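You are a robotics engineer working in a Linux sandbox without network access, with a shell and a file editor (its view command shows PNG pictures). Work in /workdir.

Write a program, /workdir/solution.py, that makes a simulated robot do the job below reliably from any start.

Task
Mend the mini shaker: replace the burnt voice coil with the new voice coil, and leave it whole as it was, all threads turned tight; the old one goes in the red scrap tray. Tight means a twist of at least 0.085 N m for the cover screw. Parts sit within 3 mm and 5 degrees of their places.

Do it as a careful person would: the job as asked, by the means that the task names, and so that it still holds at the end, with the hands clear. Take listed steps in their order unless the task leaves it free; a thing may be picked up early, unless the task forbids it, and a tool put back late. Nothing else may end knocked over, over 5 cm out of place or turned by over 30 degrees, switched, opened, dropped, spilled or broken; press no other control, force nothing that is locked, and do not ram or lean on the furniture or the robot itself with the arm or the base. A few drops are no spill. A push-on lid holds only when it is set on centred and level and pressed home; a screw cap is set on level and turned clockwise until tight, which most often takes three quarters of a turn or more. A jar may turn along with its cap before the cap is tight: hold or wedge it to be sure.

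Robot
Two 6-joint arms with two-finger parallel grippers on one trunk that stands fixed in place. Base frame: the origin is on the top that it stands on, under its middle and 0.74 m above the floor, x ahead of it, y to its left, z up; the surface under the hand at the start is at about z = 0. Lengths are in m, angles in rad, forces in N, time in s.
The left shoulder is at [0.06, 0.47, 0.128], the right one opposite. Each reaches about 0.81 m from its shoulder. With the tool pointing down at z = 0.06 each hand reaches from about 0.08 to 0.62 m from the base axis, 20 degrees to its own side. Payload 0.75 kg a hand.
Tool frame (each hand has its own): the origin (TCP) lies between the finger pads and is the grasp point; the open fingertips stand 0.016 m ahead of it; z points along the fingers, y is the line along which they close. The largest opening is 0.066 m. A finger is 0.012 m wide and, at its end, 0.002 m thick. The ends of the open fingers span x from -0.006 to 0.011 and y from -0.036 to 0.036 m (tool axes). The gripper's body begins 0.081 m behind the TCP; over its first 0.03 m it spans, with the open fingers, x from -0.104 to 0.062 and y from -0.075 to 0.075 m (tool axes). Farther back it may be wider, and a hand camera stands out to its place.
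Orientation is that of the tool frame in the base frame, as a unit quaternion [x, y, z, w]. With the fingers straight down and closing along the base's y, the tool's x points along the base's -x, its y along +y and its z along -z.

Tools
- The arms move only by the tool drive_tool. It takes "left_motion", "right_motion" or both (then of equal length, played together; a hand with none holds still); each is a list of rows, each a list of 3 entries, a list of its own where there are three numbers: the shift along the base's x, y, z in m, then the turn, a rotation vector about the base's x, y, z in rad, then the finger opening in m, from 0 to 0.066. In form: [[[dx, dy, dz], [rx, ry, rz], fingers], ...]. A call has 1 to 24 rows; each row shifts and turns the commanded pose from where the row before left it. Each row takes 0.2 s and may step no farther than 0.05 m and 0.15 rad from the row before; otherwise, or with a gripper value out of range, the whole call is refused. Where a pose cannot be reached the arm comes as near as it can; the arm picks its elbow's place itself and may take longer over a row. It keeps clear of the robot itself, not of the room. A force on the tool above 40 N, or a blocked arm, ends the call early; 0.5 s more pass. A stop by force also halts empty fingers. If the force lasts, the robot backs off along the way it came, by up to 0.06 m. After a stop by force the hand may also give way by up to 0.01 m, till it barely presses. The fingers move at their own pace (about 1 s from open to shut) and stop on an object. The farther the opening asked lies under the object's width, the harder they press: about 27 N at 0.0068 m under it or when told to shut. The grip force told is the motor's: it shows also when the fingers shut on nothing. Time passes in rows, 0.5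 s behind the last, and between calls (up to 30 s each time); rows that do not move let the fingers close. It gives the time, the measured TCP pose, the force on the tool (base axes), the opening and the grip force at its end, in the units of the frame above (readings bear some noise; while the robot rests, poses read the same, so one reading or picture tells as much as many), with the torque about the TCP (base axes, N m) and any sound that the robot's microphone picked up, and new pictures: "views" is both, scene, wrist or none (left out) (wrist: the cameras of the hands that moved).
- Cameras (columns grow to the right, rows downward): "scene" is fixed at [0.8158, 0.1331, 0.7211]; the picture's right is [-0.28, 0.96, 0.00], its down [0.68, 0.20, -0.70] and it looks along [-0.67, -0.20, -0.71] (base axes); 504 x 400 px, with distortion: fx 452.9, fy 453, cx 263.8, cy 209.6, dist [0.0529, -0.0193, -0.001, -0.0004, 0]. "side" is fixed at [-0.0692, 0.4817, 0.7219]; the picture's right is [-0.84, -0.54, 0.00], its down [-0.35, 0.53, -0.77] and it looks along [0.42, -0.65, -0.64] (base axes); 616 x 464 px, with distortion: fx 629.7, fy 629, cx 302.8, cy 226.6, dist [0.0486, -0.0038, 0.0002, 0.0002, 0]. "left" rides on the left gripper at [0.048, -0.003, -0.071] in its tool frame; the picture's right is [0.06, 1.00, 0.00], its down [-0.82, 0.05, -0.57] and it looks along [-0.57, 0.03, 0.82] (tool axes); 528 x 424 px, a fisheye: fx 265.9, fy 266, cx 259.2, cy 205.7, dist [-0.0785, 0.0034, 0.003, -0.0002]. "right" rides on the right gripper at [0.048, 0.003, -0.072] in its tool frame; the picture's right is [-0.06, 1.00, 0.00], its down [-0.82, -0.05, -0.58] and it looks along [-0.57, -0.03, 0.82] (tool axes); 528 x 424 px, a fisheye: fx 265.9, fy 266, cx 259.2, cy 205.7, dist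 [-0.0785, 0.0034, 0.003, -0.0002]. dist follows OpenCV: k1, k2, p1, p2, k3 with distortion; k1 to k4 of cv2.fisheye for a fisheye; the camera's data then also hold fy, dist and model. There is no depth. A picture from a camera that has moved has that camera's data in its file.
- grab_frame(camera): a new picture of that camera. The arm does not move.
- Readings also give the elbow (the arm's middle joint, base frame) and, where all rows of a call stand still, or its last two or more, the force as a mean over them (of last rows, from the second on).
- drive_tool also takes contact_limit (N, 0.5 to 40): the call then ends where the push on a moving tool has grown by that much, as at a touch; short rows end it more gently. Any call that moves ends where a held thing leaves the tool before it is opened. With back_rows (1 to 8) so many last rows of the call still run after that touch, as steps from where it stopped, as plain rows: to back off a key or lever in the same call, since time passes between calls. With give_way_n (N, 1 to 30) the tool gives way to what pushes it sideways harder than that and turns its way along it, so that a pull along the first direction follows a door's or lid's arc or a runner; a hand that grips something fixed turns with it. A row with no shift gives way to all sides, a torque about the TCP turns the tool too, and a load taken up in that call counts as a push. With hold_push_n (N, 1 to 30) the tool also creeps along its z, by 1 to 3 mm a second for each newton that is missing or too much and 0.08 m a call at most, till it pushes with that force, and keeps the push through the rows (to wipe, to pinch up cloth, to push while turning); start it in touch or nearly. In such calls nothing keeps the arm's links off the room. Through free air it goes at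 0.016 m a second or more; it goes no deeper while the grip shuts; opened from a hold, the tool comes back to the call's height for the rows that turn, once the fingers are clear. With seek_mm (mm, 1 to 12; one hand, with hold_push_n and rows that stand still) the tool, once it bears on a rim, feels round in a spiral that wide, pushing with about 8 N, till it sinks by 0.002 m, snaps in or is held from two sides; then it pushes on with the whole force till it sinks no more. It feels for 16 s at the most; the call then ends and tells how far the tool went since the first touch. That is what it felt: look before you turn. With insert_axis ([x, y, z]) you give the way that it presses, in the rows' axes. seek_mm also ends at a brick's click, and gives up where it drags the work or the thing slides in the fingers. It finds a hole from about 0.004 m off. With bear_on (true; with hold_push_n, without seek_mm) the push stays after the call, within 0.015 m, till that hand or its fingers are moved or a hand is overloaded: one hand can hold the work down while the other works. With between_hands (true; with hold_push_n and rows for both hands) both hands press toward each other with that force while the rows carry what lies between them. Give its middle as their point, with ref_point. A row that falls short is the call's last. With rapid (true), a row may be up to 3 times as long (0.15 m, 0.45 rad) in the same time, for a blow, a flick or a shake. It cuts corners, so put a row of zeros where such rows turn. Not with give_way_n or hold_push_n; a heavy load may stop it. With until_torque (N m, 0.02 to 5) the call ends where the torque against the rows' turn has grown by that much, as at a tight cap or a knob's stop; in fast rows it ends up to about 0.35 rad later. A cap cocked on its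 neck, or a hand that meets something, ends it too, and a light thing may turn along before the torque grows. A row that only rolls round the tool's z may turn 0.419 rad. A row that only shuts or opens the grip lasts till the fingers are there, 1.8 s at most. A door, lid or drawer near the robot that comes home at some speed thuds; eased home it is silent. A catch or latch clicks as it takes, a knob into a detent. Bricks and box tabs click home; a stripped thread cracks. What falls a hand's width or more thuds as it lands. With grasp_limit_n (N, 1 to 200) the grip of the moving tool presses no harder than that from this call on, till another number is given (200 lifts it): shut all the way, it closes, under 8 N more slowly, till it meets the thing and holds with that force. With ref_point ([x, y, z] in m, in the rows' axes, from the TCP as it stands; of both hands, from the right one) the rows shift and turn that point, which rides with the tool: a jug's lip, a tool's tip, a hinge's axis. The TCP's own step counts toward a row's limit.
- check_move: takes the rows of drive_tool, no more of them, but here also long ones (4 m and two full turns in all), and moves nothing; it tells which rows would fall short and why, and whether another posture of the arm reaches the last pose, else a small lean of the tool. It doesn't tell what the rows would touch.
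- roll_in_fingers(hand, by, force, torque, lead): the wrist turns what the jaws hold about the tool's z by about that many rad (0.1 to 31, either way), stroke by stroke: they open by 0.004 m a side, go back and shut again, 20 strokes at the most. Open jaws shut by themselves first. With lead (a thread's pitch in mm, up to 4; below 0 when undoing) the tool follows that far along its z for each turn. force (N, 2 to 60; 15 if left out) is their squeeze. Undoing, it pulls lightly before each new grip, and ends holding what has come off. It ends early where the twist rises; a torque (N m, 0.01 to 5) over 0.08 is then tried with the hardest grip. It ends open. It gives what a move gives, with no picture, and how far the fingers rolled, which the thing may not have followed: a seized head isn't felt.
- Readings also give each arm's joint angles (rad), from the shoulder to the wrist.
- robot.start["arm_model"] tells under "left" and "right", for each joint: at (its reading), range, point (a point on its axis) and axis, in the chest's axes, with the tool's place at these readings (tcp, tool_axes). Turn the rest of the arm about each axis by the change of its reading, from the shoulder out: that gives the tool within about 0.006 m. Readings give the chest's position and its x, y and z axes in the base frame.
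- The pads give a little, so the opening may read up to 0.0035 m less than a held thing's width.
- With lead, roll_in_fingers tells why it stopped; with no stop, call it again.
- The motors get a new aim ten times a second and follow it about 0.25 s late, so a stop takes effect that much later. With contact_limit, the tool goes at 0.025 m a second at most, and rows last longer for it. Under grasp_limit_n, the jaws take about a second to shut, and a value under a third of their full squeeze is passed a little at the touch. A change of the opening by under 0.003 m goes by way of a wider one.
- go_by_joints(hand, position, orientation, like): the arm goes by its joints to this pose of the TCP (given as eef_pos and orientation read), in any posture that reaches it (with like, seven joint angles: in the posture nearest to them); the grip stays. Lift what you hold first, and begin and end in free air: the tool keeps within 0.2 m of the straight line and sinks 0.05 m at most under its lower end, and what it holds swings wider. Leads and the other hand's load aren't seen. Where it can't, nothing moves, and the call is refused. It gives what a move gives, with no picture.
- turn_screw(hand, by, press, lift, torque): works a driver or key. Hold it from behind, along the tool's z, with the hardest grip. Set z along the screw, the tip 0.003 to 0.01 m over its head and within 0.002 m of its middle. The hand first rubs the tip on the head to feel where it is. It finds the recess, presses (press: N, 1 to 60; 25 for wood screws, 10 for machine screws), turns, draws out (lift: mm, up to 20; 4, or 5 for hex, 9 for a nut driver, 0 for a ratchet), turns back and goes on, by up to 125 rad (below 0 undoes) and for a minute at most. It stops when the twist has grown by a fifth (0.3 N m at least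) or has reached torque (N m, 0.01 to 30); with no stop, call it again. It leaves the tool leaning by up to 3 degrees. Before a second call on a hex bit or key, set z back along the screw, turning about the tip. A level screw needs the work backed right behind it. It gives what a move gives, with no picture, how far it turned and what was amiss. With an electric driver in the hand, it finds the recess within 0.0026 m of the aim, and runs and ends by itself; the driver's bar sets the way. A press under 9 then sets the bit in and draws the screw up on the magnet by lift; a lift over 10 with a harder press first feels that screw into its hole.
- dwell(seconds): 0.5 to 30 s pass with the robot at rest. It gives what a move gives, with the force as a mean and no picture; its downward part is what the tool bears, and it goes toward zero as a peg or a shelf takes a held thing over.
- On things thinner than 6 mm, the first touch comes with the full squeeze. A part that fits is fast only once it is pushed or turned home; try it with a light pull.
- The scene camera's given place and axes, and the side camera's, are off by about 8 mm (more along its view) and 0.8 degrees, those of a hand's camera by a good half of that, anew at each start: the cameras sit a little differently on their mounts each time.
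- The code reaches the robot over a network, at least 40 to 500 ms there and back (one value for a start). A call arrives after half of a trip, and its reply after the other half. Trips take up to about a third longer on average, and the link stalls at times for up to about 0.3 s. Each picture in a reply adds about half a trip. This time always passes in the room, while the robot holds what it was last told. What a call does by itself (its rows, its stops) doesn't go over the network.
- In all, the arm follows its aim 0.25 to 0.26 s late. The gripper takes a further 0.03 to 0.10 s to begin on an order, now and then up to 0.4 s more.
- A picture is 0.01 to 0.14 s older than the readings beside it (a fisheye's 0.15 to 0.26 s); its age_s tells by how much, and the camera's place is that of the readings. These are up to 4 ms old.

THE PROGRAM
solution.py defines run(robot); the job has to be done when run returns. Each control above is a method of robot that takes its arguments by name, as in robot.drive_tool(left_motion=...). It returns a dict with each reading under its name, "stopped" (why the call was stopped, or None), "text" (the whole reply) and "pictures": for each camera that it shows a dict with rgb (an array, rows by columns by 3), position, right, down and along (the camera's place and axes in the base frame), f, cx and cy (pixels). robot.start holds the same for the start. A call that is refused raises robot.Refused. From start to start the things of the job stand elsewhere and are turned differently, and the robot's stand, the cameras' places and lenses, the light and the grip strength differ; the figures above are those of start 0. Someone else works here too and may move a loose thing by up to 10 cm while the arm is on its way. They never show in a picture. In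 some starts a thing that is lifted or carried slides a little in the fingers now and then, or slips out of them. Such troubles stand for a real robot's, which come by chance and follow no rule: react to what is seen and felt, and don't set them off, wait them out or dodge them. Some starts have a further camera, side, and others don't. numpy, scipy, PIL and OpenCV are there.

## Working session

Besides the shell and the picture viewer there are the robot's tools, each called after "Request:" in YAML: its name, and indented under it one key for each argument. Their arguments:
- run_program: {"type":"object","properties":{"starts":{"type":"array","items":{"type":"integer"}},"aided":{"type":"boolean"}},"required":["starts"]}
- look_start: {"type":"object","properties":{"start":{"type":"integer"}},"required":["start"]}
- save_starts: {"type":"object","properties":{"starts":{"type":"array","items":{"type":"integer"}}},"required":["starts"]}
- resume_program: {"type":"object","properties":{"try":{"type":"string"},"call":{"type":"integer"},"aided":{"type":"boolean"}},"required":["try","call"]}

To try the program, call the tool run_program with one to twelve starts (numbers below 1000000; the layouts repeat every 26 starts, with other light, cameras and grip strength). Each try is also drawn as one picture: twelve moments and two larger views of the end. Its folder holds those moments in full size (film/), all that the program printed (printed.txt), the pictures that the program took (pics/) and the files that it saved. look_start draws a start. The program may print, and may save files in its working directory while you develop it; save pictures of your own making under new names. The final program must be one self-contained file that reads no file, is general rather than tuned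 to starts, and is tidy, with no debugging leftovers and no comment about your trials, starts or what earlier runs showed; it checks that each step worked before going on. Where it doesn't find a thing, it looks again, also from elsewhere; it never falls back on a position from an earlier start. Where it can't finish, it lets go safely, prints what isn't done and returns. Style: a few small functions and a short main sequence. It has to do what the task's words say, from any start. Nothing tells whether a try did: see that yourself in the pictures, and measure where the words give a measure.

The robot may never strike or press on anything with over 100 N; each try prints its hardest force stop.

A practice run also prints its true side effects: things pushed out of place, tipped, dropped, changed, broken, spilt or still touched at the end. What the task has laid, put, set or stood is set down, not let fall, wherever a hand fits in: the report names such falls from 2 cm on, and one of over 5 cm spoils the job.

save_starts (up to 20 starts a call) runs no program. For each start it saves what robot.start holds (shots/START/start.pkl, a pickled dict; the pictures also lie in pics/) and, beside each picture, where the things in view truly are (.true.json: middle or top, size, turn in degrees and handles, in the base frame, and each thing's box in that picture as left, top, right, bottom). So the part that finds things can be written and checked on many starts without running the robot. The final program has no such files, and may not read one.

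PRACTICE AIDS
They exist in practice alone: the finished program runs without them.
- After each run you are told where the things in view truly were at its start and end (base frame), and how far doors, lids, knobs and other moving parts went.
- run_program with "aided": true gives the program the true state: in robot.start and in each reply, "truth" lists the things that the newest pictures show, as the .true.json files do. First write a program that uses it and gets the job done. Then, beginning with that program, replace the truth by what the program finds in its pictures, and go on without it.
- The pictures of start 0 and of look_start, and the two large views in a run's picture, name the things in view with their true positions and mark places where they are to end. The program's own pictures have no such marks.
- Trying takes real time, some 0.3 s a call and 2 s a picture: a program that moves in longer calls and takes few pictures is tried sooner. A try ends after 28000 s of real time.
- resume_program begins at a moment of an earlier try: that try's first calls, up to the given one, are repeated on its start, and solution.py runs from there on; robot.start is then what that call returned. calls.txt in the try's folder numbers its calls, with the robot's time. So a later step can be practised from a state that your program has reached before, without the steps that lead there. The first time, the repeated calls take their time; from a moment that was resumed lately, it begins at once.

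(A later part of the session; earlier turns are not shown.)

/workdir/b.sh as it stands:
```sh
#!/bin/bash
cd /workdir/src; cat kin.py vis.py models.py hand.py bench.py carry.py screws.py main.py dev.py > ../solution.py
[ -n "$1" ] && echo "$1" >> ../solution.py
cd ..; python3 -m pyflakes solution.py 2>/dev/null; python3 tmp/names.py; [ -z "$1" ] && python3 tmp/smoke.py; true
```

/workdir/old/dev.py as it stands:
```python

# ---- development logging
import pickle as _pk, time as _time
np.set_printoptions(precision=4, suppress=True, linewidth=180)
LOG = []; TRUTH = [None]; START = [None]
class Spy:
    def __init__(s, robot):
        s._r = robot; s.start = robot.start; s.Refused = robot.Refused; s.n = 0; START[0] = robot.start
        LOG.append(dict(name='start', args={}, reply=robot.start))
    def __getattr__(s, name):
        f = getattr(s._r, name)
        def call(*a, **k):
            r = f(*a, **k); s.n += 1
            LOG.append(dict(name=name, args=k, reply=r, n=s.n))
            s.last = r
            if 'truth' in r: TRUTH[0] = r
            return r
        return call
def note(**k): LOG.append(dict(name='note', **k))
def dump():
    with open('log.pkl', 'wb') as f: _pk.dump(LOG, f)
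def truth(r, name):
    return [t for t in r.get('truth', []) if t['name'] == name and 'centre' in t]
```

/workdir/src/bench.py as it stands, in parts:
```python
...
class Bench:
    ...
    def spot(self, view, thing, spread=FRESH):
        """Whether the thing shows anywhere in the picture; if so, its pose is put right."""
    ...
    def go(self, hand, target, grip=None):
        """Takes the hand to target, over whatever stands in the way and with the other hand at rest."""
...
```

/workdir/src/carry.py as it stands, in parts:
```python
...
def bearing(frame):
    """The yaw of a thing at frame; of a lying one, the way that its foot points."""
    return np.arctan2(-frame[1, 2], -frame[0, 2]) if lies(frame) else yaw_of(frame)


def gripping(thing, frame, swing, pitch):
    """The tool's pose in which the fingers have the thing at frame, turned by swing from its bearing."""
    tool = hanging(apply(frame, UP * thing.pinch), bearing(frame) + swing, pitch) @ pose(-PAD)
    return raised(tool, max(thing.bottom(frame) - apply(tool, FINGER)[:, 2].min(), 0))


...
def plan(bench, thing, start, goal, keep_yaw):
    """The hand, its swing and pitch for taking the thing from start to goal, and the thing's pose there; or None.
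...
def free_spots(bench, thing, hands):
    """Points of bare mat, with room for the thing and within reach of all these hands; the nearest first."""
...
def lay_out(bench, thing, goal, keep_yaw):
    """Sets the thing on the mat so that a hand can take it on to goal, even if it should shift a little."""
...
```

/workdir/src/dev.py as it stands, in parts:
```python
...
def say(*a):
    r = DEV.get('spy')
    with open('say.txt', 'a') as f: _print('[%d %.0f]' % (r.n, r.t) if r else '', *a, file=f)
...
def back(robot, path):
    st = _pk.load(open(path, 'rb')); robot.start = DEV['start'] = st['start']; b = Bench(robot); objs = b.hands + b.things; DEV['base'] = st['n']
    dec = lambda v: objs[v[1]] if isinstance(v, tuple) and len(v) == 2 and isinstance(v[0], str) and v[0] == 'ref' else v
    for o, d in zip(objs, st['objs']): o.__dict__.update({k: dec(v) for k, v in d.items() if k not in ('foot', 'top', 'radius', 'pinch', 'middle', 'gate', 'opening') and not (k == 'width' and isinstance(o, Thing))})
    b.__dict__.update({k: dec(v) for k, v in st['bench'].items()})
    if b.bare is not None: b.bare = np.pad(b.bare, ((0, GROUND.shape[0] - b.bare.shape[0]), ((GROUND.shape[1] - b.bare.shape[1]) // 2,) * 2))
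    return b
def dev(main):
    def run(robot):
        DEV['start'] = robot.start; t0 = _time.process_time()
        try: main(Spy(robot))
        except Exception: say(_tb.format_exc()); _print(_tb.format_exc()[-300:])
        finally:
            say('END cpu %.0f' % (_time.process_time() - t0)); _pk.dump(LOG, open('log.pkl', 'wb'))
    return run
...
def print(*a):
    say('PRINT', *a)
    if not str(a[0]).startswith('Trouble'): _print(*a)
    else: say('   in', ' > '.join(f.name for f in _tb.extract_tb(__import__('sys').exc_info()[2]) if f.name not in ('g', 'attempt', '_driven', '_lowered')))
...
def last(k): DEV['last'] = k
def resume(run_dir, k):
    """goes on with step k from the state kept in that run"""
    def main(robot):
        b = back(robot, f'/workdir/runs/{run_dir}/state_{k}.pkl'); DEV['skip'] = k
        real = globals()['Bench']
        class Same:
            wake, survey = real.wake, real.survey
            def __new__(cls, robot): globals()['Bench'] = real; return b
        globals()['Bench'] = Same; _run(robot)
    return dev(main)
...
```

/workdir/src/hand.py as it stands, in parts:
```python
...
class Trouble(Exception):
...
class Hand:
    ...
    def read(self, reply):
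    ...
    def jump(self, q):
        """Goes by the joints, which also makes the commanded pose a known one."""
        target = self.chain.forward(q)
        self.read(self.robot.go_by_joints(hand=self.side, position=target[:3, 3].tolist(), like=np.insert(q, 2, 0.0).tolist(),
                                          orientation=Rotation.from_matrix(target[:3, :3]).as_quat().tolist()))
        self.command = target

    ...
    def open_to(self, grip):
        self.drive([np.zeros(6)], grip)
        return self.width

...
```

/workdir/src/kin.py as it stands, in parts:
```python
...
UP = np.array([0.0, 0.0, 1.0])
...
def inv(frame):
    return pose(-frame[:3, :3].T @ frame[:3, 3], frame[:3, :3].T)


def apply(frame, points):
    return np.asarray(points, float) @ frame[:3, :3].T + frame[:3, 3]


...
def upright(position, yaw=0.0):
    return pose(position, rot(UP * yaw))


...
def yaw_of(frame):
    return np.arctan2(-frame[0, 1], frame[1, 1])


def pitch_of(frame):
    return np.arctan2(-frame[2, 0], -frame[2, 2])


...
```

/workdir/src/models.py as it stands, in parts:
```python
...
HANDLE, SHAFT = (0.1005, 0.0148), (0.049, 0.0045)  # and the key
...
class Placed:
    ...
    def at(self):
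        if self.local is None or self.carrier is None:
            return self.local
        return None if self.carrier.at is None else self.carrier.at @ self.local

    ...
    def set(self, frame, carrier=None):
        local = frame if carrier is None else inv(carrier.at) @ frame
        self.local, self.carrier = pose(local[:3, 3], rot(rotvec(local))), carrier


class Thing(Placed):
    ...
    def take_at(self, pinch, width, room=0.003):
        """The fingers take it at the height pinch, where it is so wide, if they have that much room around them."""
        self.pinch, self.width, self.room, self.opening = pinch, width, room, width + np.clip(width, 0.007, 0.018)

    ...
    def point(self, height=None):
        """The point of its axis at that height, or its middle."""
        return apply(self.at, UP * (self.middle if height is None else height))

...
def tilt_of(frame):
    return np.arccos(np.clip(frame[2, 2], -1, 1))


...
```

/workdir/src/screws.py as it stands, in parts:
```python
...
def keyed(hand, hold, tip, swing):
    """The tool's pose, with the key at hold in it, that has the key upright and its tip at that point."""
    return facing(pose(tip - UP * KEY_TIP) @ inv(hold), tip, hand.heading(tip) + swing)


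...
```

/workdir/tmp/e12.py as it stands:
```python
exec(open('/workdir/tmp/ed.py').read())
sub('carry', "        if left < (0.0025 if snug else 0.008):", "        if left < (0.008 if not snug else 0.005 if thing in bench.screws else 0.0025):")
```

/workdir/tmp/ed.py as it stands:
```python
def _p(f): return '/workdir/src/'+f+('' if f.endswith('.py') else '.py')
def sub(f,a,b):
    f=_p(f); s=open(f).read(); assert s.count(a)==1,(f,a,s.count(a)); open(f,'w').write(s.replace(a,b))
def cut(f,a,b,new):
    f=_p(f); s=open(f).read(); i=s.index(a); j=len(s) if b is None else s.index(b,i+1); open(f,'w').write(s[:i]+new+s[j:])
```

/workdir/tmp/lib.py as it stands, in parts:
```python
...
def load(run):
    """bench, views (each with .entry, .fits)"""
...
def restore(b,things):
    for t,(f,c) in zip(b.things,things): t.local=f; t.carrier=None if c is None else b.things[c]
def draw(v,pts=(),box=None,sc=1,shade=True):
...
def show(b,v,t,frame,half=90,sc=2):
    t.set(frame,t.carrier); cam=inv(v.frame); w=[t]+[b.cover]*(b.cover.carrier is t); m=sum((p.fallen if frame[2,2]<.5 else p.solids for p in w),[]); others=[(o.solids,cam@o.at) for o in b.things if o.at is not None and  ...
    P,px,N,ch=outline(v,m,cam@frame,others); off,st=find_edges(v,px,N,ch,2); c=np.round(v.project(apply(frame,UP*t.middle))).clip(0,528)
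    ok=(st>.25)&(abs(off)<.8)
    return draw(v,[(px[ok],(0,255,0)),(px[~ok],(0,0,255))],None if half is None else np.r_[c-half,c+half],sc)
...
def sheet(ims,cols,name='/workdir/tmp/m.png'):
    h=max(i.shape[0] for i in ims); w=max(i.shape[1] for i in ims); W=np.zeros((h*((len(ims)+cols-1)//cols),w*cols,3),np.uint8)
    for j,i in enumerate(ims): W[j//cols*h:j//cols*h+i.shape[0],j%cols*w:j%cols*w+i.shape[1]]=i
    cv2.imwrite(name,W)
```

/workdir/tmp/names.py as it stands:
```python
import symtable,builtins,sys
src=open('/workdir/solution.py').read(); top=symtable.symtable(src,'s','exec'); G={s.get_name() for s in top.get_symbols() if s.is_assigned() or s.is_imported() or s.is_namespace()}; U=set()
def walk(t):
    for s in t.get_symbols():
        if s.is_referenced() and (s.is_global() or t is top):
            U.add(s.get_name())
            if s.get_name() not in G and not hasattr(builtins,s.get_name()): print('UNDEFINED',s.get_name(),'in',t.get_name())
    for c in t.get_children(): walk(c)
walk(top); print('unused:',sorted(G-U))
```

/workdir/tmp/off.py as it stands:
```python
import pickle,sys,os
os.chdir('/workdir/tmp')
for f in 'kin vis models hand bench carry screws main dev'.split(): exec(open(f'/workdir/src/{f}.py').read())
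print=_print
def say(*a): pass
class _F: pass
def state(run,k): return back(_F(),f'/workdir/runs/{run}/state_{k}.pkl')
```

```bash
cd /workdir && sed -n 1,60p tmp/lib.py; cat tmp/sh.py; grep -n "SOUND\|PRINT" runs/050_start100/say.txt | head -8 | cut -c1-200; grep -n "fit hex key" runs/050_start100/say.txt | awk -F'[][]' '$2+0>715' | head -20 | cut -c1-130
```

```text
import pickle,sys,glob,json,os
from PIL import Image
for f in ('kin','vis','models','hand','bench'): exec(open(f'/workdir/src/{f}.py').read())
np.set_printoptions(precision=2, suppress=True, linewidth=200)
def mm(g): return np.r_[g[:3]*1e3, np.degrees(g[3:])].round(1)
class _R: start=pickle.load(open('/workdir/shots/0/start.pkl','rb'))
def load(run):
    """bench, views (each with .entry, .fits)"""
    run=run if run.startswith('/') else '/workdir/runs/'+run
    L=pickle.load(open(run+'/log.pkl','rb')); b=Bench(_R); V=[]
    files=sorted((f for f in glob.glob(run+'/pics/*.json') if not os.path.basename(f).startswith('000') and 'true' not in f), key=lambda f:int(os.path.basename(f).split('_')[0]))
    looks=[e for e in L if e['name']=='look']; files=files[-len(looks):]
    for e,f in zip(looks,files):
        d=json.load(open(f)); d['rgb']=np.array(Image.open(f[:-4]+'png').convert('RGB')); v=View(d); v.entry=e; v.n=e['n']; v.file=f
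        v.fits=[x for x in L if x['name']=='fit' and x['n']==e['n']]
        h=b.right if e['side']=='right' else b.left; h.mount=e['mount']; h.width=e['width']; h.mask(v)
        v.frame=v.fits[0]['view'] if v.fits else e['at']@e['mount']; V.append(v)
    return b,V
def restore(b,things):
    for t,(f,c) in zip(b.things,things): t.local=f; t.carrier=None if c is None else b.things[c]
def draw(v,pts=(),box=None,sc=1,shade=True):
    rgb=v.rgb.copy()
    if shade: rgb[v.hidden]=rgb[v.hidden]*.7+[0,0,.3]
    im=cv2.resize((rgb[:,:,::-1].clip(0,1)*255).astype(np.uint8),None,fx=sc,fy=sc,interpolation=cv2.INTER_CUBIC if sc>1 else cv2.INTER_AREA)
    for p,c in pts:
        for q in p: cv2.circle(im,tuple(np.round((q+.5)*sc-.5).astype(int)),1 if sc>1.5 else 0,c,-1)
    if box is not None:
        im=cv2.copyMakeBorder(im,1500,1500,1500,1500,cv2.BORDER_CONSTANT); b=(np.array(box)*sc+1500).astype(int); im=im[b[1]:b[3],b[0]:b[2]].copy()
    cv2.putText(im,str(v.n),(3,14),0,.5,(0,255,255),1)
    return im
def show(b,v,t,frame,half=90,sc=2):
    t.set(frame,t.carrier); cam=inv(v.frame); w=[t]+[b.cover]*(b.cover.carrier is t); m=sum((p.fallen if frame[2,2]<.5 else p.solids for p in w),[]); others=[(o.solids,cam@o.at) for o in b.things if o.at is not None and o not in w]
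    P,px,N,ch=outline(v,m,cam@frame,others); off,st=find_edges(v,px,N,ch,2); c=np.round(v.project(apply(frame,UP*t.middle))).clip(0,528)
    ok=(st>.25)&(abs(off)<.8)
    return draw(v,[(px[ok],(0,255,0)),(px[~ok],(0,0,255))],None if half is None else np.r_[c-half,c+half],sc)
def showfit(b,v,f,half=90,sc=2):
    restore(b,f['things']); t=b.things[f['thing']]
    im=show(b,v,t,f['after'],half,sc); cv2.putText(im,'%s %.2f'%(t.name,f['share']),(45,14),0,.5,(0,255,255),1); return im
def sheet(ims,cols,name='/workdir/tmp/m.png'):
    h=max(i.shape[0] for i in ims); w=max(i.shape[1] for i in ims); W=np.zeros((h*((len(ims)+cols-1)//cols),w*cols,3),np.uint8)
    for j,i in enumerate(ims): W[j//cols*h:j//cols*h+i.shape[0],j%cols*w:j%cols*w+i.shape[1]]=i
    cv2.imwrite(name,W)
exec(open('/workdir/tmp/lib.py').read())
# sh.py half scale run:n[:thing] ... : best fit of that thing (default: the last fitted) in that look
half=int(sys.argv[1]) or None; sc=float(sys.argv[2]); ims=[]; C={}
for a in sys.argv[3:]:
    run,n,*t=a.split(':'); 
    if run not in C: C[run]=load(run)
    b,V=C[run]; v=[v for v in V if v.n<=int(n)][-1]
    if not v.fits: ims.append(draw(v,sc=sc if half is None else 2*half*sc/528)); continue
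    i=int(t[0]) if t else v.fits[-1]['thing']
    ims.append(showfit(b,v,max((f for f in v.fits if f['thing']==i),key=lambda f:f['share']),half,sc))
sheet(ims,min(4,len(ims)))
61:[67 135] PRINT Trouble: the fingers have lost a cover screw.
384:[694 1149] PRINT Trouble: the right hand has met something.
393:[712 1177] SOUND ['heard: thud']
394:[712 1177] PRINT Trouble: the right hand was stopped in row 5 (right hand): the held thing left the tool; the commanded pose is now the measured one.
462:[766 1277] PRINT Trouble: the hex key can't be found.
520:[823 1381] PRINT Trouble: the hex key can't be found.
586:[879 1484] PRINT Trouble: the hex key can't be found.
646:[935 1586] PRINT Trouble: the hex key can't be found.
397:[717 1185]   fit hex key 0.04 at [ 344.4 -352.5  116.6] yaw 166 tilt 0.6 moved [ 0.4  3.3  0.3 -0.4  0.  -0. ]
398:[719 1189]   fit hex key 0.13 at [ 347.  -356.8  116.3] yaw 166 tilt 1.3 moved [ 3.1 -0.9 -0.   0.4  0.1  0.1]
399:[721 1194]   fit hex key 0.00 at [ 344.  -355.9  116.3] yaw 166 tilt 1.0 moved [ 0.  0.  0.  0. -0.  0.]
400:[721 1194]   fit hex key 0.24 at [ 288.8 -387.2   57.2] yaw 17 tilt 1.1 moved [-3.4 -2.2  2.2  1.   0.5  2.4]
401:[723 1198]   fit hex key 0.10 at [ 344.1 -351.9  116.4] yaw 166 tilt 0.6 moved [ 0.1  3.9  0.1 -0.6 -0.1 -0.1]
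402:[725 1202]   fit hex key 0.10 at [ 245.6 -412.6   52.1] yaw 25 tilt 0.9 moved [-0.3 -7.3 -2.9 -0.8 -0.3 -4.6]
403:[725 1202]   fit hex key 0.33 at [ 239.  -411.9   49.4] yaw 18 tilt 0.2 moved [-6.9 -6.6 -5.6 -0.1 -0.2  2.6]
404:[725 1202]   fit hex key 0.33 at [ 239.8 -412.2   47.8] yaw 18 tilt 0.4 moved [ 0.7 -0.3 -1.6 -0.3  0.  -0. ]
405:[727 1206]   fit hex key 0.20 at [ 370.3 -243.9  117.2] yaw 165 tilt 1.1 moved [-1.9  4.6 -6.3 -1.   0.3 -0. ]
406:[727 1206]   fit hex key 0.14 at [ 373.4 -246.   116.3] yaw -4 tilt 0.4 moved [ 0.1  3.3 -7.2 -0.3  0.3 -4.3]
407:[729 1209]   fit hex key 0.09 at [335.1 140.4  51.2] yaw 74 tilt 0.3 moved [ 3.2 -1.7 -3.8  0.3  0.  -0.6]
408:[729 1209]   fit hex key 0.09 at [329.6 141.5  52. ] yaw 61 tilt 0.2 moved [-2.5 -1.7 -3.  -0.  -0.2  1.3]
409:[731 1212]   fit hex key 0.22 at [351.7  93.   56.2] yaw 8 tilt 0.7 moved [-5.3  6.4  1.2 -0.2 -0.7  8. ]
410:[731 1212]   fit hex key 0.19 at [354.5  91.   59. ] yaw 10 tilt 0.3 moved [-2.4  4.6  4.  -0.2  0.2 -4.9]
411:[731 1212]   fit hex key 0.04 at [351.6 126.9  50.7] yaw 90 tilt 0.3 moved [-0.2 -4.6 -4.3  0.3 -0.   0. ]
412:[731 1212]   fit hex key 0.02 at [352.3 138.3  60. ] yaw 75 tilt 0.2 moved [ 0.5  5.9  5.   0.2  0.  -0. ]
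413:[731 1212]   fit hex key 0.15 at [340.9  27.7 124. ] yaw 10 tilt 0.4 moved [-7.2  6.5  0.5 -0.4 -0.2 -5. ]
414:[731 1212]   fit hex key 0.12 at [341.3  27.7 124.6] yaw 7 tilt 0.8 moved [-6.6  6.6  1.1 -0.2 -0.8  6.8]
415:[733 1216]   fit hex key 0.44 at [ 284.5 -394.8   49.6] yaw 18 tilt 1.4 moved [-7.9 -7.6 -5.4 -0.7 -1.2  2.6]
416:[733 1216]   fit hex key 0.45 at [ 285.5 -399.1   43.6] yaw 19 tilt 2.6 moved [ 1.  -4.3 -6.  -0.8 -0.9  1. ]
```

```bash
cd /workdir && sed -n 378,397p runs/050_start100/say.txt | cut -c1-170; cat > tmp/k1.py <<'E'
exec(open('/workdir/tmp/lib.py').read())
import time
b,V=load('050_start100'); ims=[]
for v in [v for v in V if 715<v.n<768]:
    restore(b,v.entry['things']); b.key.local=None; t=time.process_time()
    ok=b.spot(v,b.key)
    print(v.n,ok,'%.1f s'%(time.process_time()-t),(b.key.point()*1e3).round(1) if ok else '', np.degrees([tilt_of(b.key.at),np.arctan2(-b.key.at[1,2],-b.key.at[0,2])]) if ok else '')
    if ok and len(ims)<3: ims.append(show(b,v,b.key,b.key.at,110,2))
    elif v.n in (721,725): ims.append(draw(v,sc=.83))
sheet(ims,3)
E
python3 tmp/k1.py
```

```text
[669 1112] STEP 13 g
[673 1118]   fit hex key 0.97 at [168.3 -66.  149.6] yaw -58 tilt 1.3 moved [ 0.2 -1.1  1.  -0.8 -0.   0.9]
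[673 1118]   fit shaker 0.89 at [218.2  -5.4  37.7] yaw 132 tilt 0.4 moved [ 0.5 -0.3  0.1 -0.1 -0.1  0. ]
[681 1130] lowered from [ 1.3  1.2 13.9] miss [0.9 0.7 4.7] F 7
[683 1131]   fit shaker 0.86 at [217.6  -5.3  37.7] yaw 132 tilt 0.4 moved [-0.6  0.1  0.  -0.   0.  -0. ]
[683 1131] TIP [ 0.3 -0.1 -0.8]
[694 1149] PRINT Trouble: the right hand has met something.
[694 1149]    in tighten > tap_key > settle > move
[696 1151] recover -> None
[700 1156]   fit hex key 0.99 at [167.6 -60.3 138.4] yaw -59 tilt 1.2 moved [ 0.1  1.7 -5.6  1.9 -0.1 -0.8]
[700 1156]   fit shaker 0.85 at [218.1  -5.4  37.8] yaw 132 tilt 0.4 moved [ 0.4 -0.1  0.  -0.   0.   0. ]
[705 1164] lowered from [-2.  -3.1  5.6] miss [-1.9 -2.4  4.6] F 6
[707 1165]   fit shaker 0.81 at [217.9  -5.2  37.8] yaw 132 tilt 0.4 moved [-0.1  0.2  0.  -0.   0.  -0. ]
[707 1165] TIP [ 0.3 -0.2 -0.8]
[712 1177] STOPPED stopped in row 5 (right hand): the held thing left the tool; the commanded pose is now the measured one
[712 1177] SOUND ['heard: thud']
[712 1177] PRINT Trouble: the right hand was stopped in row 5 (right hand): the held thing left the tool; the commanded pose is now the measured one.
[712 1177]    in tighten > return_key > put > sink > hover > go > move > send > drive
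[715 1181] recover -> None
[717 1185]   fit hex key 0.04 at [ 344.4 -352.5  116.6] yaw 166 tilt 0.6 moved [ 0.4  3.3  0.3 -0.4  0.  -0. ]
717 True 1.2 s [ 272.4 -372.    17.9] [ 89.21 107.85]
719 True 1.3 s [ 274.2 -371.7   20.7] [ 89.47 108.08]
721 True 1.3 s [ 271.  -372.4    9.1] [ 88.89 108.31]
723 True 1.1 s [ 272.7 -372.    18. ] [ 92.2  107.67]
725 True 1.0 s [ 268.8 -373.7   19.6] [ 93.07 107.44]
727 True 0.9 s [ 270.1 -374.7   10.5] [ 92.77 107.58]
729 True 1.0 s [ 270.  -373.9   10.3] [ 92.86 107.91]
731 True 1.0 s [ 270.  -373.7   10. ] [ 92.38 108.39]
733 True 1.1 s [ 270.9 -372.4    9.7] [ 89.39 108.24]
736 False 0.6 s  
738 False 0.7 s  
740 False 0.9 s  
742 False 0.8 s  
744 False 0.9 s  
747 True 1.0 s [ 271.6 -374.6   13.9] [ 95.67 108.72]
749 False 0.1 s  
751 False 0.8 s  
753 False 0.2 s  
755 False 1.0 s  
758 False 0.3 s  
760 False 0.9 s  
762 False 0.8 s  
764 False 1.1 s  
766 False 1.0 s  
```

View /workdir/tmp/m.png

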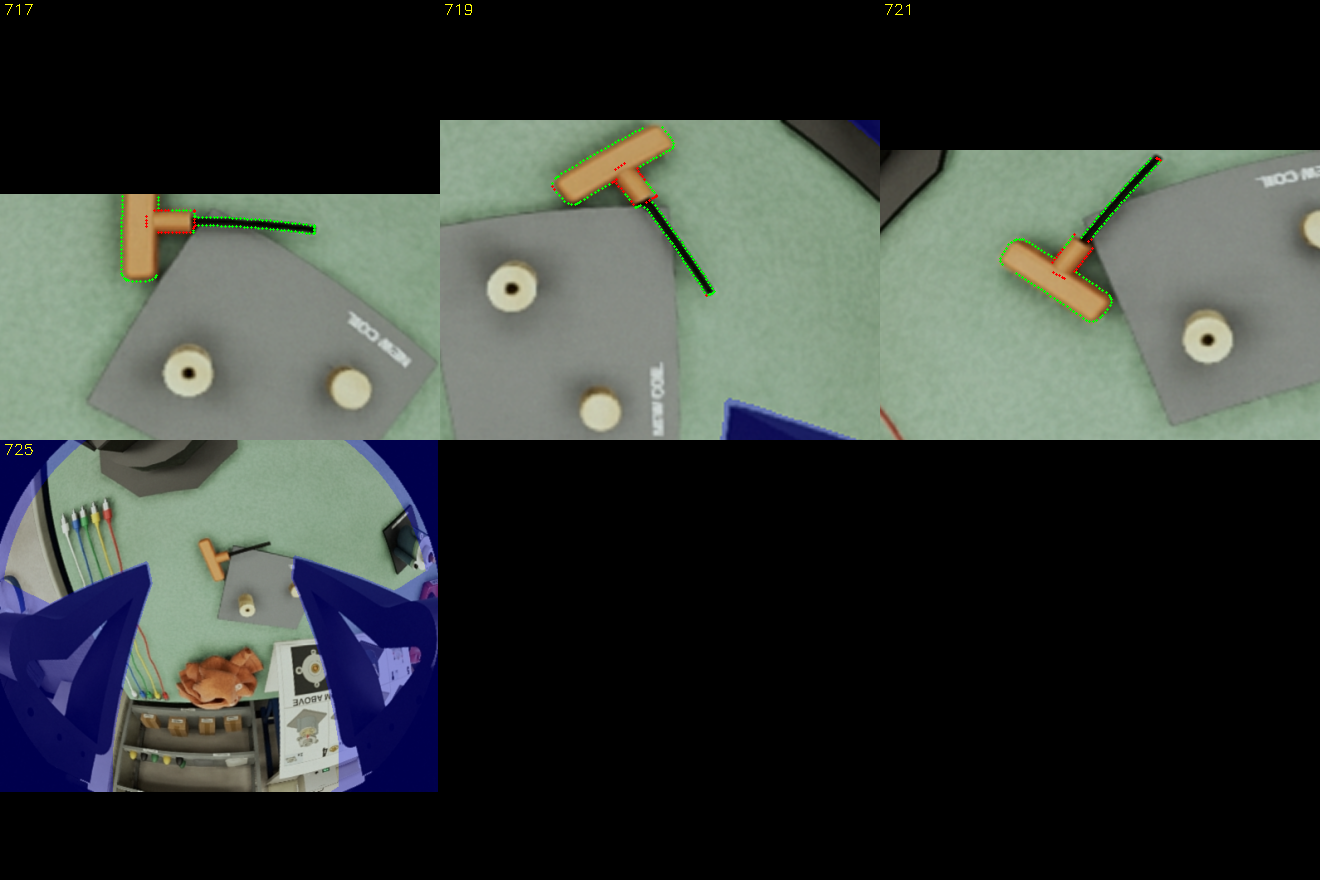

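```bash
cd /workdir && python3 - <<'E'
exec(open('tmp/ed.py').read())
sub('dev','''def resume(run_dir, k):''','''def resume(run_dir, k, call=None, fix=None):''')
sub('dev','''        b = back(robot, f'/workdir/runs/{run_dir}/state_{k}.pkl'); DEV['skip'] = k
''','''        now = robot.start; b = back(robot, f'/workdir/runs/{run_dir}/state_{k}.pkl'); DEV['skip'] = k
        if call:
            DEV['base'] = call
            for h in b.hands: h.read(now); h.grip = h.width
            b.busy.jump(b.busy.q + b.busy.sag)
        if fix: fix(b)
''')
E
cat > tmp/p3.py <<'E'
exec(open('/workdir/tmp/off.py').read())
import time
b=state('050_start100',13); s=b.key; s.take_at(*SHAFT); print('holder',b.holder.point().round(3),'shaker',b.shaker.point().round(3))
goal=b.holder.at
def transfer(bench,thing,place,keep_yaw=False):
    w=plan(bench,thing,thing.at,place.at,keep_yaw)
    if w: DEV['w']=w
    return bool(w)
for spot,yaws in (((.27,-.372),[108]),((.25,-.25),range(0,360,60)),((.3,-.13),range(30,360,90))):
  for yaw in yaws:
    s.set(upright((*spot,0),np.radians(yaw)+np.pi)@s.lying)
    t=time.process_time(); w=plan(b,s,s.at,goal,False); t1=time.process_time()-t
    d=lambda w,start:'%s %s -> tool yaw %.0f pitch %.2f'%(w[0].side,np.round(w[1:3],2),np.degrees(yaw_of(T:=w[3]@inv(start)@gripping(s,start,w[1],w[2]))),pitch_of(T))
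    r='direct '+d(w,s.at) if w else None
    if not w:
        t=time.process_time()
        try: lay_out(b,s,goal,False); w=DEV['w']; r='via %s %s to %s bearing %.0f'%(w[0].side,np.round(w[1:3],2),apply(w[3],UP*s.middle).round(2),np.degrees(bearing(w[3]))); st=w[3]; w=plan(b,s,st,goal,False); r+=' then '+d(w,st)
        except Trouble as e: r=str(e)
        r+=' (%.1f s)'%(time.process_time()-t)
    print(spot,'bearing %.0f'%np.degrees(bearing(s.at)),'  %.1f s'%t1,r)
E
python3 tmp/p3.py
```

```text
holder [ 0.36 -0.36  0.02] shaker [ 0.22 -0.01  0.04]
(0.27, -0.372) bearing 108   0.0 s direct right [ 3.14 -0.5 ] -> tool yaw 65 pitch 1.02
(0.25, -0.25) bearing -0   0.0 s direct right [ 3.14 -0.5 ] -> tool yaw 65 pitch 1.02
(0.25, -0.25) bearing 60   0.4 s via right [0. 0.] to [ 0.23 -0.24  0.01] bearing -160 then right [ 3.14 -0.5 ] -> tool yaw 65 pitch 1.02 (0.2 s)
(0.25, -0.25) bearing 120   0.0 s direct right [ 3.14 -0.5 ] -> tool yaw 65 pitch 1.02
(0.25, -0.25) bearing 180   0.0 s direct right [ 3.14 -0.5 ] -> tool yaw 65 pitch 1.02
(0.25, -0.25) bearing -120   0.0 s direct right [ 3.14 -0.5 ] -> tool yaw 65 pitch 1.02
(0.25, -0.25) bearing -60   0.0 s direct right [ 3.14 -0.5 ] -> tool yaw 65 pitch 1.02
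(0.3, -0.13) bearing 30   0.0 s direct right [ 3.14 -0.5 ] -> tool yaw 65 pitch 1.02
(0.3, -0.13) bearing 120   0.0 s direct right [ 3.14 -0.5 ] -> tool yaw 65 pitch 1.02
(0.3, -0.13) bearing -150   0.0 s direct right [ 3.14 -0.5 ] -> tool yaw 65 pitch 1.02
(0.3, -0.13) bearing -60   0.6 s via right [0. 0.] to [ 0.31 -0.15  0.01] bearing -160 then right [ 3.14 -0.5 ] -> tool yaw 65 pitch 1.02 (0.2 s)
```

```bash
cd /workdir && cat >> src/dev.py <<'E'
def drop_key():
    real = feel_tip
    def once(bench):
        globals()['feel_tip'] = real; hand = bench.key.carrier; spot = next(free_spots(bench, bench.key, [hand]))
        bench.go(hand, keyed(hand, bench.key.local, spot + 0.03 * UP, 0.0)); say('DROP at', spot); hand.open_to(0.03); hand.open_to(0.0); raise Trouble('dropped on purpose')
    globals()['feel_tip'] = once
def by_start(table, default):
    def run(robot):
        for name, setup in table.items():
            st = _pk.load(open(f'/workdir/runs/{name}/state_1.pkl', 'rb'))['start']
            if np.allclose(st['pictures']['scene']['position'], robot.start['pictures']['scene']['position']): setup(); break
        else: default()
        dev(_run)(robot)
    return run
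E
./b.sh "TRIES = 4; run = by_start({'050_start84': lambda: last(7)}, lambda: (omit(*range(2, 12), 13), drop_key()))"
```

```text
unused: ['DOWEL_Y', 'resume', 'truth']
```

Request:
run_program:
  starts: [84,100,86,89]

```text
start 84: the program ran to its end; ended at 693 s after 420 calls; force stops 0; side effects: none; picture: runs/051_start84/film.png
truly, at the start (base frame, m): mini shaker body middle [0.383, -0.185, 0.038], turned -87.0 degrees; new voice coil middle [0.206, -0.325, 0.012], turned 98.0 degrees; flexure ring middle [0.383, -0.185, 0.072], turned -87.0 degrees; shaker cover middle [0.383, -0.185, 0.079], turned -87.0 degrees; cover screw middle [0.38, -0.141, 0.07], turned -87.0 degrees; cover screw middle [0.385, -0.229, 0.07], turned -87.0 degrees; burnt voice coil middle [0.383, -0.185, 0.074], turned -87.0 degrees; red scrap tray top [0.327, 0.002, 0.004], turned 112.0 degrees; t-handle hex key middle [0.37, -0.405, 0.059], turned 0.0 degrees; red scrap tray middle [0.327, 0.002, 0.015], turned 112.0 degrees; spares board middle [0.35, -0.365, 0.02], turned -90.0 degrees; shaker leaflet middle [0.601, -0.088, 0.133], turned -90.0 degrees; red plug middle [0.219, -0.572, 0.007], turned 90.0 degrees; yellow plug middle [0.219, -0.596, 0.007], turned 90.0 degrees; orange t-shirt middle [0.621, -0.427, 0.03], its own corners (two of the hem, then the upper outer ends) [[0.589, -0.438, 0.009], [0.614, -0.445, 0.001], [0.679, -0.513, 0.001], [0.594, -0.327, 0.002]], the middle of its top edge [0.664, -0.41, 0.002], 22% lying open; red lead middle [0.462, -0.571, 0.003]
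truly, at the end (base frame, m): mini shaker body middle [0.382, -0.186, 0.038], turned -87.0 degrees; new voice coil middle [0.382, -0.185, 0.074], turned -137.0 degrees; flexure ring middle [0.262, -0.258, 0.01], turned -87.0 degrees; shaker cover middle [0.198, -0.161, 0.012], turned -67.0 degrees; cover screw middle [0.18, -0.12, 0.011], turned 130.0 degrees; cover screw middle [0.214, -0.201, 0.011], turned 44.0 degrees; burnt voice coil middle [0.329, 0.005, 0.035], turned -115.0 degrees; red scrap tray top [0.327, 0.002, 0.004], turned 112.0 degrees; t-handle hex key middle [0.37, -0.405, 0.059], turned 0.0 degrees; blue shop towel middle [0.35, 0.438, 0.016], its own corners [[0.361, 0.476, 0.001], [0.429, 0.432, 0.019], [0.403, 0.453, 0.019], [0.229, 0.484, 0.001]], 29% lying open; spares board middle [0.35, -0.365, 0.02], turned -90.0 degrees; red plug middle [0.219, -0.572, 0.007], turned 90.0 degrees; yellow plug middle [0.219, -0.596, 0.007], turned 90.0 degrees; green plug middle [0.219, -0.62, 0.007], turned 90.0 degrees; blue plug middle [0.219, -0.64, 0.007], turned -90.0 degrees; white plug middle [0.219, -0.668, 0.007], turned 90.0 degrees
The shaker is mended.

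start 100: the program ran to its end; ended at 550 s after 309 calls; force stops 0; side effects: none; picture: runs/051_start100/film.png
truly, at the start (base frame, m): mini shaker body middle [0.216, -0.008, 0.038], turned -49.0 degrees; new voice coil middle [0.171, -0.324, 0.031], turned -127.0 degrees; flexure ring middle [0.216, -0.008, 0.072], turned -49.0 degrees; shaker cover middle [0.216, -0.008, 0.079], turned -49.0 degrees; cover screw middle [0.187, 0.025, 0.07], turned -49.0 degrees; cover screw middle [0.245, -0.041, 0.07], turned -49.0 degrees; burnt voice coil middle [0.216, -0.008, 0.074], turned -49.0 degrees; red scrap tray top [0.361, 0.217, 0.004], turned -81.0 degrees; shaker leaflet middle [0.56, -0.092, 0.133], turned -91.0 degrees; red scrap tray middle [0.361, 0.217, 0.015], turned -81.0 degrees; t-handle hex key middle [0.352, -0.364, 0.059], turned -13.0 degrees; spares board middle [0.342, -0.32, 0.02], turned -103.0 degrees; blue shop towel middle [0.3, 0.438, 0.016], its own corners [[0.311, 0.476, 0.001], [0.379, 0.433, 0.019], [0.353, 0.453, 0.019], [0.179, 0.484, 0.001]], 29% lying open; red shop towel middle [0.57, 0.306, 0.023], its own corners [[0.642, 0.294, 0.011], [0.627, 0.224, 0.001], [0.598, 0.249, 0.02], [0.526, 0.405, 0.001]], 21% lying open
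truly, at the end (base frame, m): mini shaker body middle [0.216, -0.008, 0.038], turned -49.0 degrees; new voice coil middle [0.171, -0.324, 0.031], turned -127.0 degrees; flexure ring middle [0.216, -0.008, 0.072], turned -49.0 degrees; shaker cover middle [0.216, -0.008, 0.079], turned -49.0 degrees; cover screw middle [0.187, 0.025, 0.07], turned -83.0 degrees; cover screw middle [0.245, -0.041, 0.07], turned -49.0 degrees; burnt voice coil middle [0.216, -0.008, 0.074], turned -49.0 degrees; red scrap tray top [0.361, 0.217, 0.004], turned -81.0 degrees; t-handle hex key middle [0.364, -0.352, 0.059], turned 179.0 degrees; blue shop towel middle [0.3, 0.438, 0.016], its own corners [[0.311, 0.476, 0.001], [0.379, 0.433, 0.019], [0.353, 0.453, 0.019], [0.179, 0.484, 0.001]], 29% lying open; red plug middle [0.169, -0.572, 0.007], turned 90.0 degrees; spares board middle [0.35, -0.309, 0.02], turned -99.0 degrees; yellow plug middle [0.169, -0.596, 0.007], turned 90.0 degrees; green plug middle [0.169, -0.62, 0.007], turned 90.0 degrees; blue plug middle [0.169, -0.64, 0.007], turned -90.0 degrees; red scrap tray middle [0.361, 0.217, 0.015], turned -81.0 degrees
The shaker is mended.

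start 86: the program ran to its end; ended at 473 s after 235 calls; force stops 0; side effects: none; picture: runs/051_start86/film.png
truly, at the start (base frame, m): mini shaker body middle [0.33, -0.09, 0.038], turned -58.0 degrees; new voice coil middle [0.356, -0.283, 0.039], turned 172.0 degrees; flexure ring middle [0.33, -0.09, 0.072], turned -58.0 degrees; shaker cover middle [0.33, -0.09, 0.079], turned -58.0 degrees; cover screw middle [0.307, -0.053, 0.07], turned -58.0 degrees; cover screw middle [0.354, -0.127, 0.07], turned -58.0 degrees; burnt voice coil middle [0.33, -0.09, 0.074], turned -58.0 degrees; red scrap tray top [0.258, 0.074, 0.004], turned -177.0 degrees; t-handle hex key middle [0.343, -0.394, 0.059], turned -6.0 degrees; red scrap tray middle [0.258, 0.074, 0.015], turned -177.0 degrees; shaker leaflet middle [0.548, -0.024, 0.133], turned -92.0 degrees; spares board middle [0.328, -0.352, 0.02], turned -96.0 degrees; orange t-shirt middle [0.571, -0.377, 0.03], its own corners (two of the hem, then the upper outer ends) [[0.539, -0.388, 0.009], [0.564, -0.395, 0.001], [0.629, -0.463, 0.001], [0.544, -0.277, 0.002]], the middle of its top edge [0.614, -0.36, 0.002], 22% lying open; red lead middle [0.412, -0.521, 0.003]; yellow lead middle [0.412, -0.544, 0.003]; green lead middle [0.412, -0.568, 0.003]
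truly, at the end (base frame, m): mini shaker body middle [0.33, -0.09, 0.038], turned -58.0 degrees; new voice coil middle [0.356, -0.283, 0.039], turned 172.0 degrees; shaker cover middle [0.33, -0.09, 0.079], turned -58.0 degrees; cover screw middle [0.307, -0.053, 0.07], turned -58.0 degrees; cover screw middle [0.354, -0.127, 0.07], turned -58.0 degrees; burnt voice coil middle [0.33, -0.09, 0.074], turned -58.0 degrees; red scrap tray top [0.258, 0.074, 0.004], turned -177.0 degrees; blue shop towel middle [0.3, 0.488, 0.016], its own corners [[0.311, 0.526, 0.001], [0.379, 0.483, 0.019], [0.353, 0.503, 0.019], [0.179, 0.534, 0.001]], 29% lying open; red shop towel middle [0.57, 0.356, 0.023], its own corners [[0.642, 0.344, 0.011], [0.627, 0.274, 0.001], [0.598, 0.299, 0.02], [0.526, 0.455, 0.001]], 21% lying open; t-handle hex key middle [0.184, -0.269, 0.021], turned 59.0 degrees; red plug middle [0.169, -0.522, 0.007], turned 90.0 degrees; spares board middle [0.328, -0.352, 0.02], turned -96.0 degrees; yellow plug middle [0.169, -0.546, 0.007], turned 90.0 degrees; green plug middle [0.169, -0.57, 0.007], turned 90.0 degrees; red scrap tray middle [0.258, 0.074, 0.015], turned -177.0 degrees; blue plug middle [0.169, -0.59, 0.007], turned -90.0 degrees
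Not done: tightening the first screw, tightening the second screw, putting the key back.

start 89: the program ran to its end; ended at 539 s after 335 calls; force stops 0; side effects: none; picture: runs/051_start89/film.png
truly, at the start (base frame, m): mini shaker body middle [0.318, 0.073, 0.038], turned -94.0 degrees; new voice coil middle [0.385, -0.199, 0.039], turned 164.0 degrees; flexure ring middle [0.318, 0.073, 0.072], turned -94.0 degrees; shaker cover middle [0.318, 0.073, 0.079], turned -94.0 degrees; cover screw middle [0.321, 0.117, 0.07], turned -94.0 degrees; cover screw middle [0.316, 0.029, 0.07], turned -94.0 degrees; burnt voice coil middle [0.318, 0.073, 0.074], turned -94.0 degrees; red scrap tray top [0.3, 0.374, 0.004], turned -97.0 degrees; red lead middle [0.412, -0.47, 0.003]; yellow lead middle [0.412, -0.494, 0.003]; green lead middle [0.412, -0.518, 0.003]; blue lead middle [0.412, -0.542, 0.003]; white lead middle [0.412, -0.566, 0.003]; t-handle hex key middle [0.305, -0.265, 0.059], turned -38.0 degrees; orange t-shirt middle [0.571, -0.327, 0.03], its own corners (two of the hem, then the upper outer ends) [[0.539, -0.338, 0.009], [0.565, -0.345, 0.001], [0.629, -0.413, 0.001], [0.544, -0.227, 0.002]], the middle of its top edge [0.615, -0.31, 0.002], 22% lying open; red plug middle [0.169, -0.472, 0.007], turned 90.0 degrees
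truly, at the end (base frame, m): mini shaker body middle [0.318, 0.073, 0.038], turned -94.0 degrees; new voice coil middle [0.434, -0.131, 0.012], turned 158.0 degrees; flexure ring middle [0.318, 0.073, 0.072], turned -94.0 degrees; shaker cover middle [0.318, 0.073, 0.079], turned -94.0 degrees; cover screw middle [0.321, 0.117, 0.07], turned -94.0 degrees; cover screw middle [0.316, 0.029, 0.07], turned -94.0 degrees; burnt voice coil middle [0.318, 0.073, 0.074], turned -94.0 degrees; red scrap tray top [0.3, 0.374, 0.004], turned -97.0 degrees; red plug middle [0.169, -0.472, 0.007], turned 90.0 degrees; t-handle hex key middle [0.305, -0.405, 0.008], turned 62.0 degrees; yellow plug middle [0.169, -0.496, 0.007], turned 90.0 degrees; red scrap tray middle [0.3, 0.374, 0.015], turned -97.0 degrees; green plug middle [0.169, -0.52, 0.007], turned 90.0 degrees; blue plug middle [0.169, -0.54, 0.007], turned -90.0 degrees; blue shop towel middle [0.3, 0.538, 0.016], its own corners [[0.311, 0.576, 0.001], [0.379, 0.533, 0.019], [0.353, 0.554, 0.019], [0.178, 0.584, 0.001]], 29% lying open; white plug middle [0.169, -0.568, 0.007], turned 90.0 degrees
Not done: tightening the first screw, tightening the second screw, putting the key back.
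```

```bash
cd /workdir; for s in 100 86 89; do echo == $s; awk '/DROP/{p=1} p' runs/051_start$s/say.txt | grep -v "fit shaker\|^    \(tw\|z \|F \)" | awk '!/  fit/ || $0 ~ / (0\.[6-9][0-9]|1\.00) at/' | cut -c1-150 | sed 's/ moved.*//' | head -48; done
```

```text
== 100
[64 139] DROP at [ 0.23 -0.22  0.  ]
[65 140] SOUND ['heard: thud, thud']
[66 142] PRINT Trouble: dropped on purpose.
[66 142]    in tighten > once
[69 146] recover -> None
[71 148]   fit hex key 0.84 at [ 212.5 -244.2    8.9] yaw -10 tilt 90.5
[71 148]   fit hex key 0.84 at [ 212.4 -244.2    9.1] yaw 11 tilt 90.9
[71 148]   fit hex key 0.84 at [ 212.5 -244.2    8.9] yaw -16 tilt 90.4
[71 148]   fit hex key 0.84 at [ 212.4 -244.2    9.6] yaw 28 tilt 91.5
[71 148]   fit hex key 0.83 at [ 212.5 -244.3   10.2] yaw 31 tilt 92.2
[74 155]   fit hex key 0.86 at [ 212.1 -244.3   10.5] yaw -119 tilt 92.9
[78 160]   fit hex key 0.91 at [ 211.6 -245.1   10.9] yaw -93 tilt 92.5
[78 160] sits hex key -> False
[78 160] plan hex key -> ('right', array([ 3.14, -0.5 ]), 'to', array([ 361., -360.,    0.]), 'yaw -27')
[82 166]   fit key's holder 1.00 at [ 357.4 -362.2   21.1] yaw 167 tilt 0.2
[86 172]   fit hex key 0.91 at [ 211.2 -245.    11.9] yaw -85 tilt 93.1
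[90 180]   fit hex key 0.81 at [ 210.9 -243.5   13.6] yaw -126 tilt 97.1
[96 189] lowered from [0.3 1.6 4. ] miss [ 0.7 -1.5 -3.4] F 0
[101 195]   fit hex key 0.77 at [ 215.2 -245.    64.8] yaw -100 tilt 90.6
[101 195] pick hex key -> None
[106 208]   fit hex key 0.88 at [ 345.7 -388.1  109.3] yaw -27 tilt 2.3
[106 208]   fit key's holder 0.84 at [ 357.9 -362.8   20.1] yaw 167 tilt 0.6
[129 243] lowered from [ 0.6 -0.1 35.5] miss [ 1.3 -0.6 -1.7] F 14
[131 244]   fit hex key 0.68 at [ 358.8 -364.2   57.6] yaw -27 tilt 0.4
[131 244] sink hex key -> None
[134 248] PRINT Trouble: the hex key doesn't sit right.
[134 248]    in tighten > take_key > bring > transfer > put
[136 252] SOUND ['heard: thud']
[137 253] recover -> None
[143 268]   fit hex key 0.98 at [ 428.9 -171.4    8.2] yaw 90 tilt 90.1
[143 268]   fit hex key 0.98 at [ 428.9 -171.3    8.3] yaw 116 tilt 90.2
[143 268]   fit hex key 0.92 at [ 429.2 -171.3    6.7] yaw 8 tilt 88.0
[143 268]   fit hex key 0.98 at [ 428.9 -171.2    8.3] yaw 122 tilt 90.2
[143 268]   fit hex key 0.98 at [ 428.9 -171.3    8.4] yaw 120 tilt 90.3
[146 276]   fit hex key 0.89 at [ 425.8 -172.3    9.5] yaw -33 tilt 91.5
[150 281]   fit hex key 0.91 at [ 426.6 -172.3    9.2] yaw 15 tilt 91.2
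[150 281] sits hex key -> False
[150 281] plan hex key -> ('right', array([ 3.14, -0.5 ]), 'to', array([ 358., -364.,    0.]), 'yaw -26')
[154 286]   fit key's holder 0.97 at [ 358.9 -361.5   21.5] yaw 167 tilt 0.4
[158 291]   fit hex key 0.90 at [ 426.7 -172.     9.2] yaw 31 tilt 91.0
[163 302]   fit hex key 0.81 at [ 425.9 -173.2   13.8] yaw -2 tilt 96.8
[168 309] lowered from [0.8 0.9 4.3] miss [-1.1 -0.7 -2.2] F 1
[173 315]   fit hex key 0.80 at [ 424.6 -174.2   60.8] yaw 7 tilt 93.0
[173 315] pick hex key -> None
[179 333]   fit hex key 0.85 at [ 345.6 -389.7  104.8] yaw -26 tilt 5.2
[179 333]   fit key's holder 0.84 at [ 359.8 -361.7   19.7] yaw 167 tilt 0.7
[203 370] lowered from [ 0.4  0.1 35.6] miss [ 1.8 -0.5 -1.5] F 8
[205 371]   fit hex key 0.71 at [ 362.5 -361.3   58.1] yaw -26 tilt 0.8
== 86
[65 137] DROP at [ 0.19 -0.24  0.  ]
[67 140] PRINT Trouble: dropped on purpose.
[67 140]    in tighten > once
[70 144] recover -> None
[121 248] PRINT Trouble: the hex key can't be found.
[121 248]    in tighten > take_key > find > seek
[124 253] recover -> None
[178 361] PRINT Trouble: the hex key can't be found.
[178 361]    in tighten > take_key > find > seek
[181 366] recover -> None
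[235 472] PRINT Trouble: the hex key can't be found.
[235 472]    in tighten > take_key > find > seek
[235 472] PRINT Not done: tightening the first screw, tightening the second screw, putting the key back.
[235 472] END cpu 81
== 89
[71 139] DROP at [ 0.18 -0.17  0.  ]
[73 142] PRINT Trouble: dropped on purpose.
[73 142]    in tighten > once
[76 146] recover -> None
[78 148]   fit hex key 0.86 at [ 175.8 -210.6    9.1] yaw 29 tilt 86.9
[78 148]   fit hex key 0.86 at [ 175.9 -210.6    9. ] yaw 29 tilt 87.0
[78 148]   fit hex key 0.86 at [ 175.8 -210.6    9. ] yaw 30 tilt 86.6
[78 148]   fit hex key 0.85 at [ 175.8 -210.6    9.2] yaw 29 tilt 86.6
[81 154]   fit hex key 0.91 at [ 174.3 -210.3    7.9] yaw -141 tilt 84.3
[85 159]   fit hex key 0.85 at [ 174.7 -210.4    7.5] yaw -138 tilt 84.7
[85 159] sits hex key -> False
[85 159] plan hex key -> ('right', array([ 3.14, -0.5 ]), 'to', array([ 309., -260.,   -2.]), 'yaw -12')
[89 164]   fit key's holder 0.99 at [ 307.7 -260.6   19.6] yaw 143 tilt 0.1
[93 168]   fit hex key 0.88 at [ 174.8 -210.5    7.5] yaw -138 tilt 84.2
[97 174]   fit hex key 0.77 at [ 171.9 -209.8   11.2] yaw -122 tilt 79.9
[102 181] lowered from [0.9 1.5 3.5] miss [-0.2  0.9 -0.8] F 10
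[107 187]   fit hex key 0.87 at [ 172.7 -206.8   63.4] yaw -124 tilt 81.3
[107 187] pick hex key -> None
[112 199]   fit hex key 0.86 at [ 305.8 -288.2  110.3] yaw -12 tilt 1.0
[112 199]   fit key's holder 0.88 at [ 306.5 -258.9   17.9] yaw 143 tilt 0.6
[133 228] lowered from [ 0.2  0.3 34.5] miss [-0.1 -0.2  1.6] F 9
[135 229]   fit hex key 0.82 at [ 306.9 -255.1   59.5] yaw -11 tilt 3.0
[135 229] sink hex key -> None
[138 233]   fit hex key 0.68 at [ 306.9 -252.9   59.6] yaw -12 tilt 3.0
[138 233] sits hex key -> True
[143 248] PRINT Trouble: the hex key has been
[143 248]    in tighten > take_key > pick
[146 253] recover -> None
[149 259]   fit hex key 0.92 at [ 382.8 -164.4   15.7] yaw 27 tilt 89.0
[149 259]   fit hex key 0.87 at [ 382.9 -165.2   14.2] yaw 17 tilt 85.9
[149 259]   fit hex key 0.91 at [ 382.9 -164.2   15.7] yaw 21 tilt 89.2
[149 259]   fit hex key 0.91 at [ 382.8 -164.2   15.8] yaw 26 tilt 89.2
[152 265]   fit hex key 0.86 at [ 382.9 -164.5   16.9] yaw 76 tilt 90.1
[156 270]   fit hex key 0.90 at [ 382.5 -164.9   16.8] yaw 83 tilt 90.2
[156 270] sits hex key -> False
[156 270] plan hex key -> ('right', array([0., 0.]), 'to', array([ 340., -123.,    3.]), 'yaw -139')
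[158 274]   fit hex key 0.89 at [ 382.7 -165.2   16.9] yaw 90 tilt 90.4
[162 278]   fit hex key 0.91 at [ 383.4 -164.1   17.2] yaw -165 tilt 91.1
[171 291] lowered from [0.8 1.4 5. ] miss [ 0.   0.8 -3. ] F 0
[176 296]   fit hex key 0.80 at [ 386.9 -161.    68.6] yaw 173 tilt 92.2
[176 296] pick hex key -> None
[181 306]   fit hex key 0.77 at [385.  -84.4  57.7] yaw 148 tilt 87.2
[183 308]   fit hex key 0.81 at [383.  -86.9  12.5] yaw 132 tilt 87.0
[189 316] lowered from [0.9 1.3 4.2] miss [0.5 1.4 1.2] F 8
[191 316]   fit hex key 0.76 at [385.4 -83.8   7.5] yaw 134 tilt 86.4
[191 316] sink hex key -> None
[194 320]   fit hex key 0.86 at [385.2 -84.4   9.7] yaw -49 tilt 92.2
[194 320] sits hex key -> True
```

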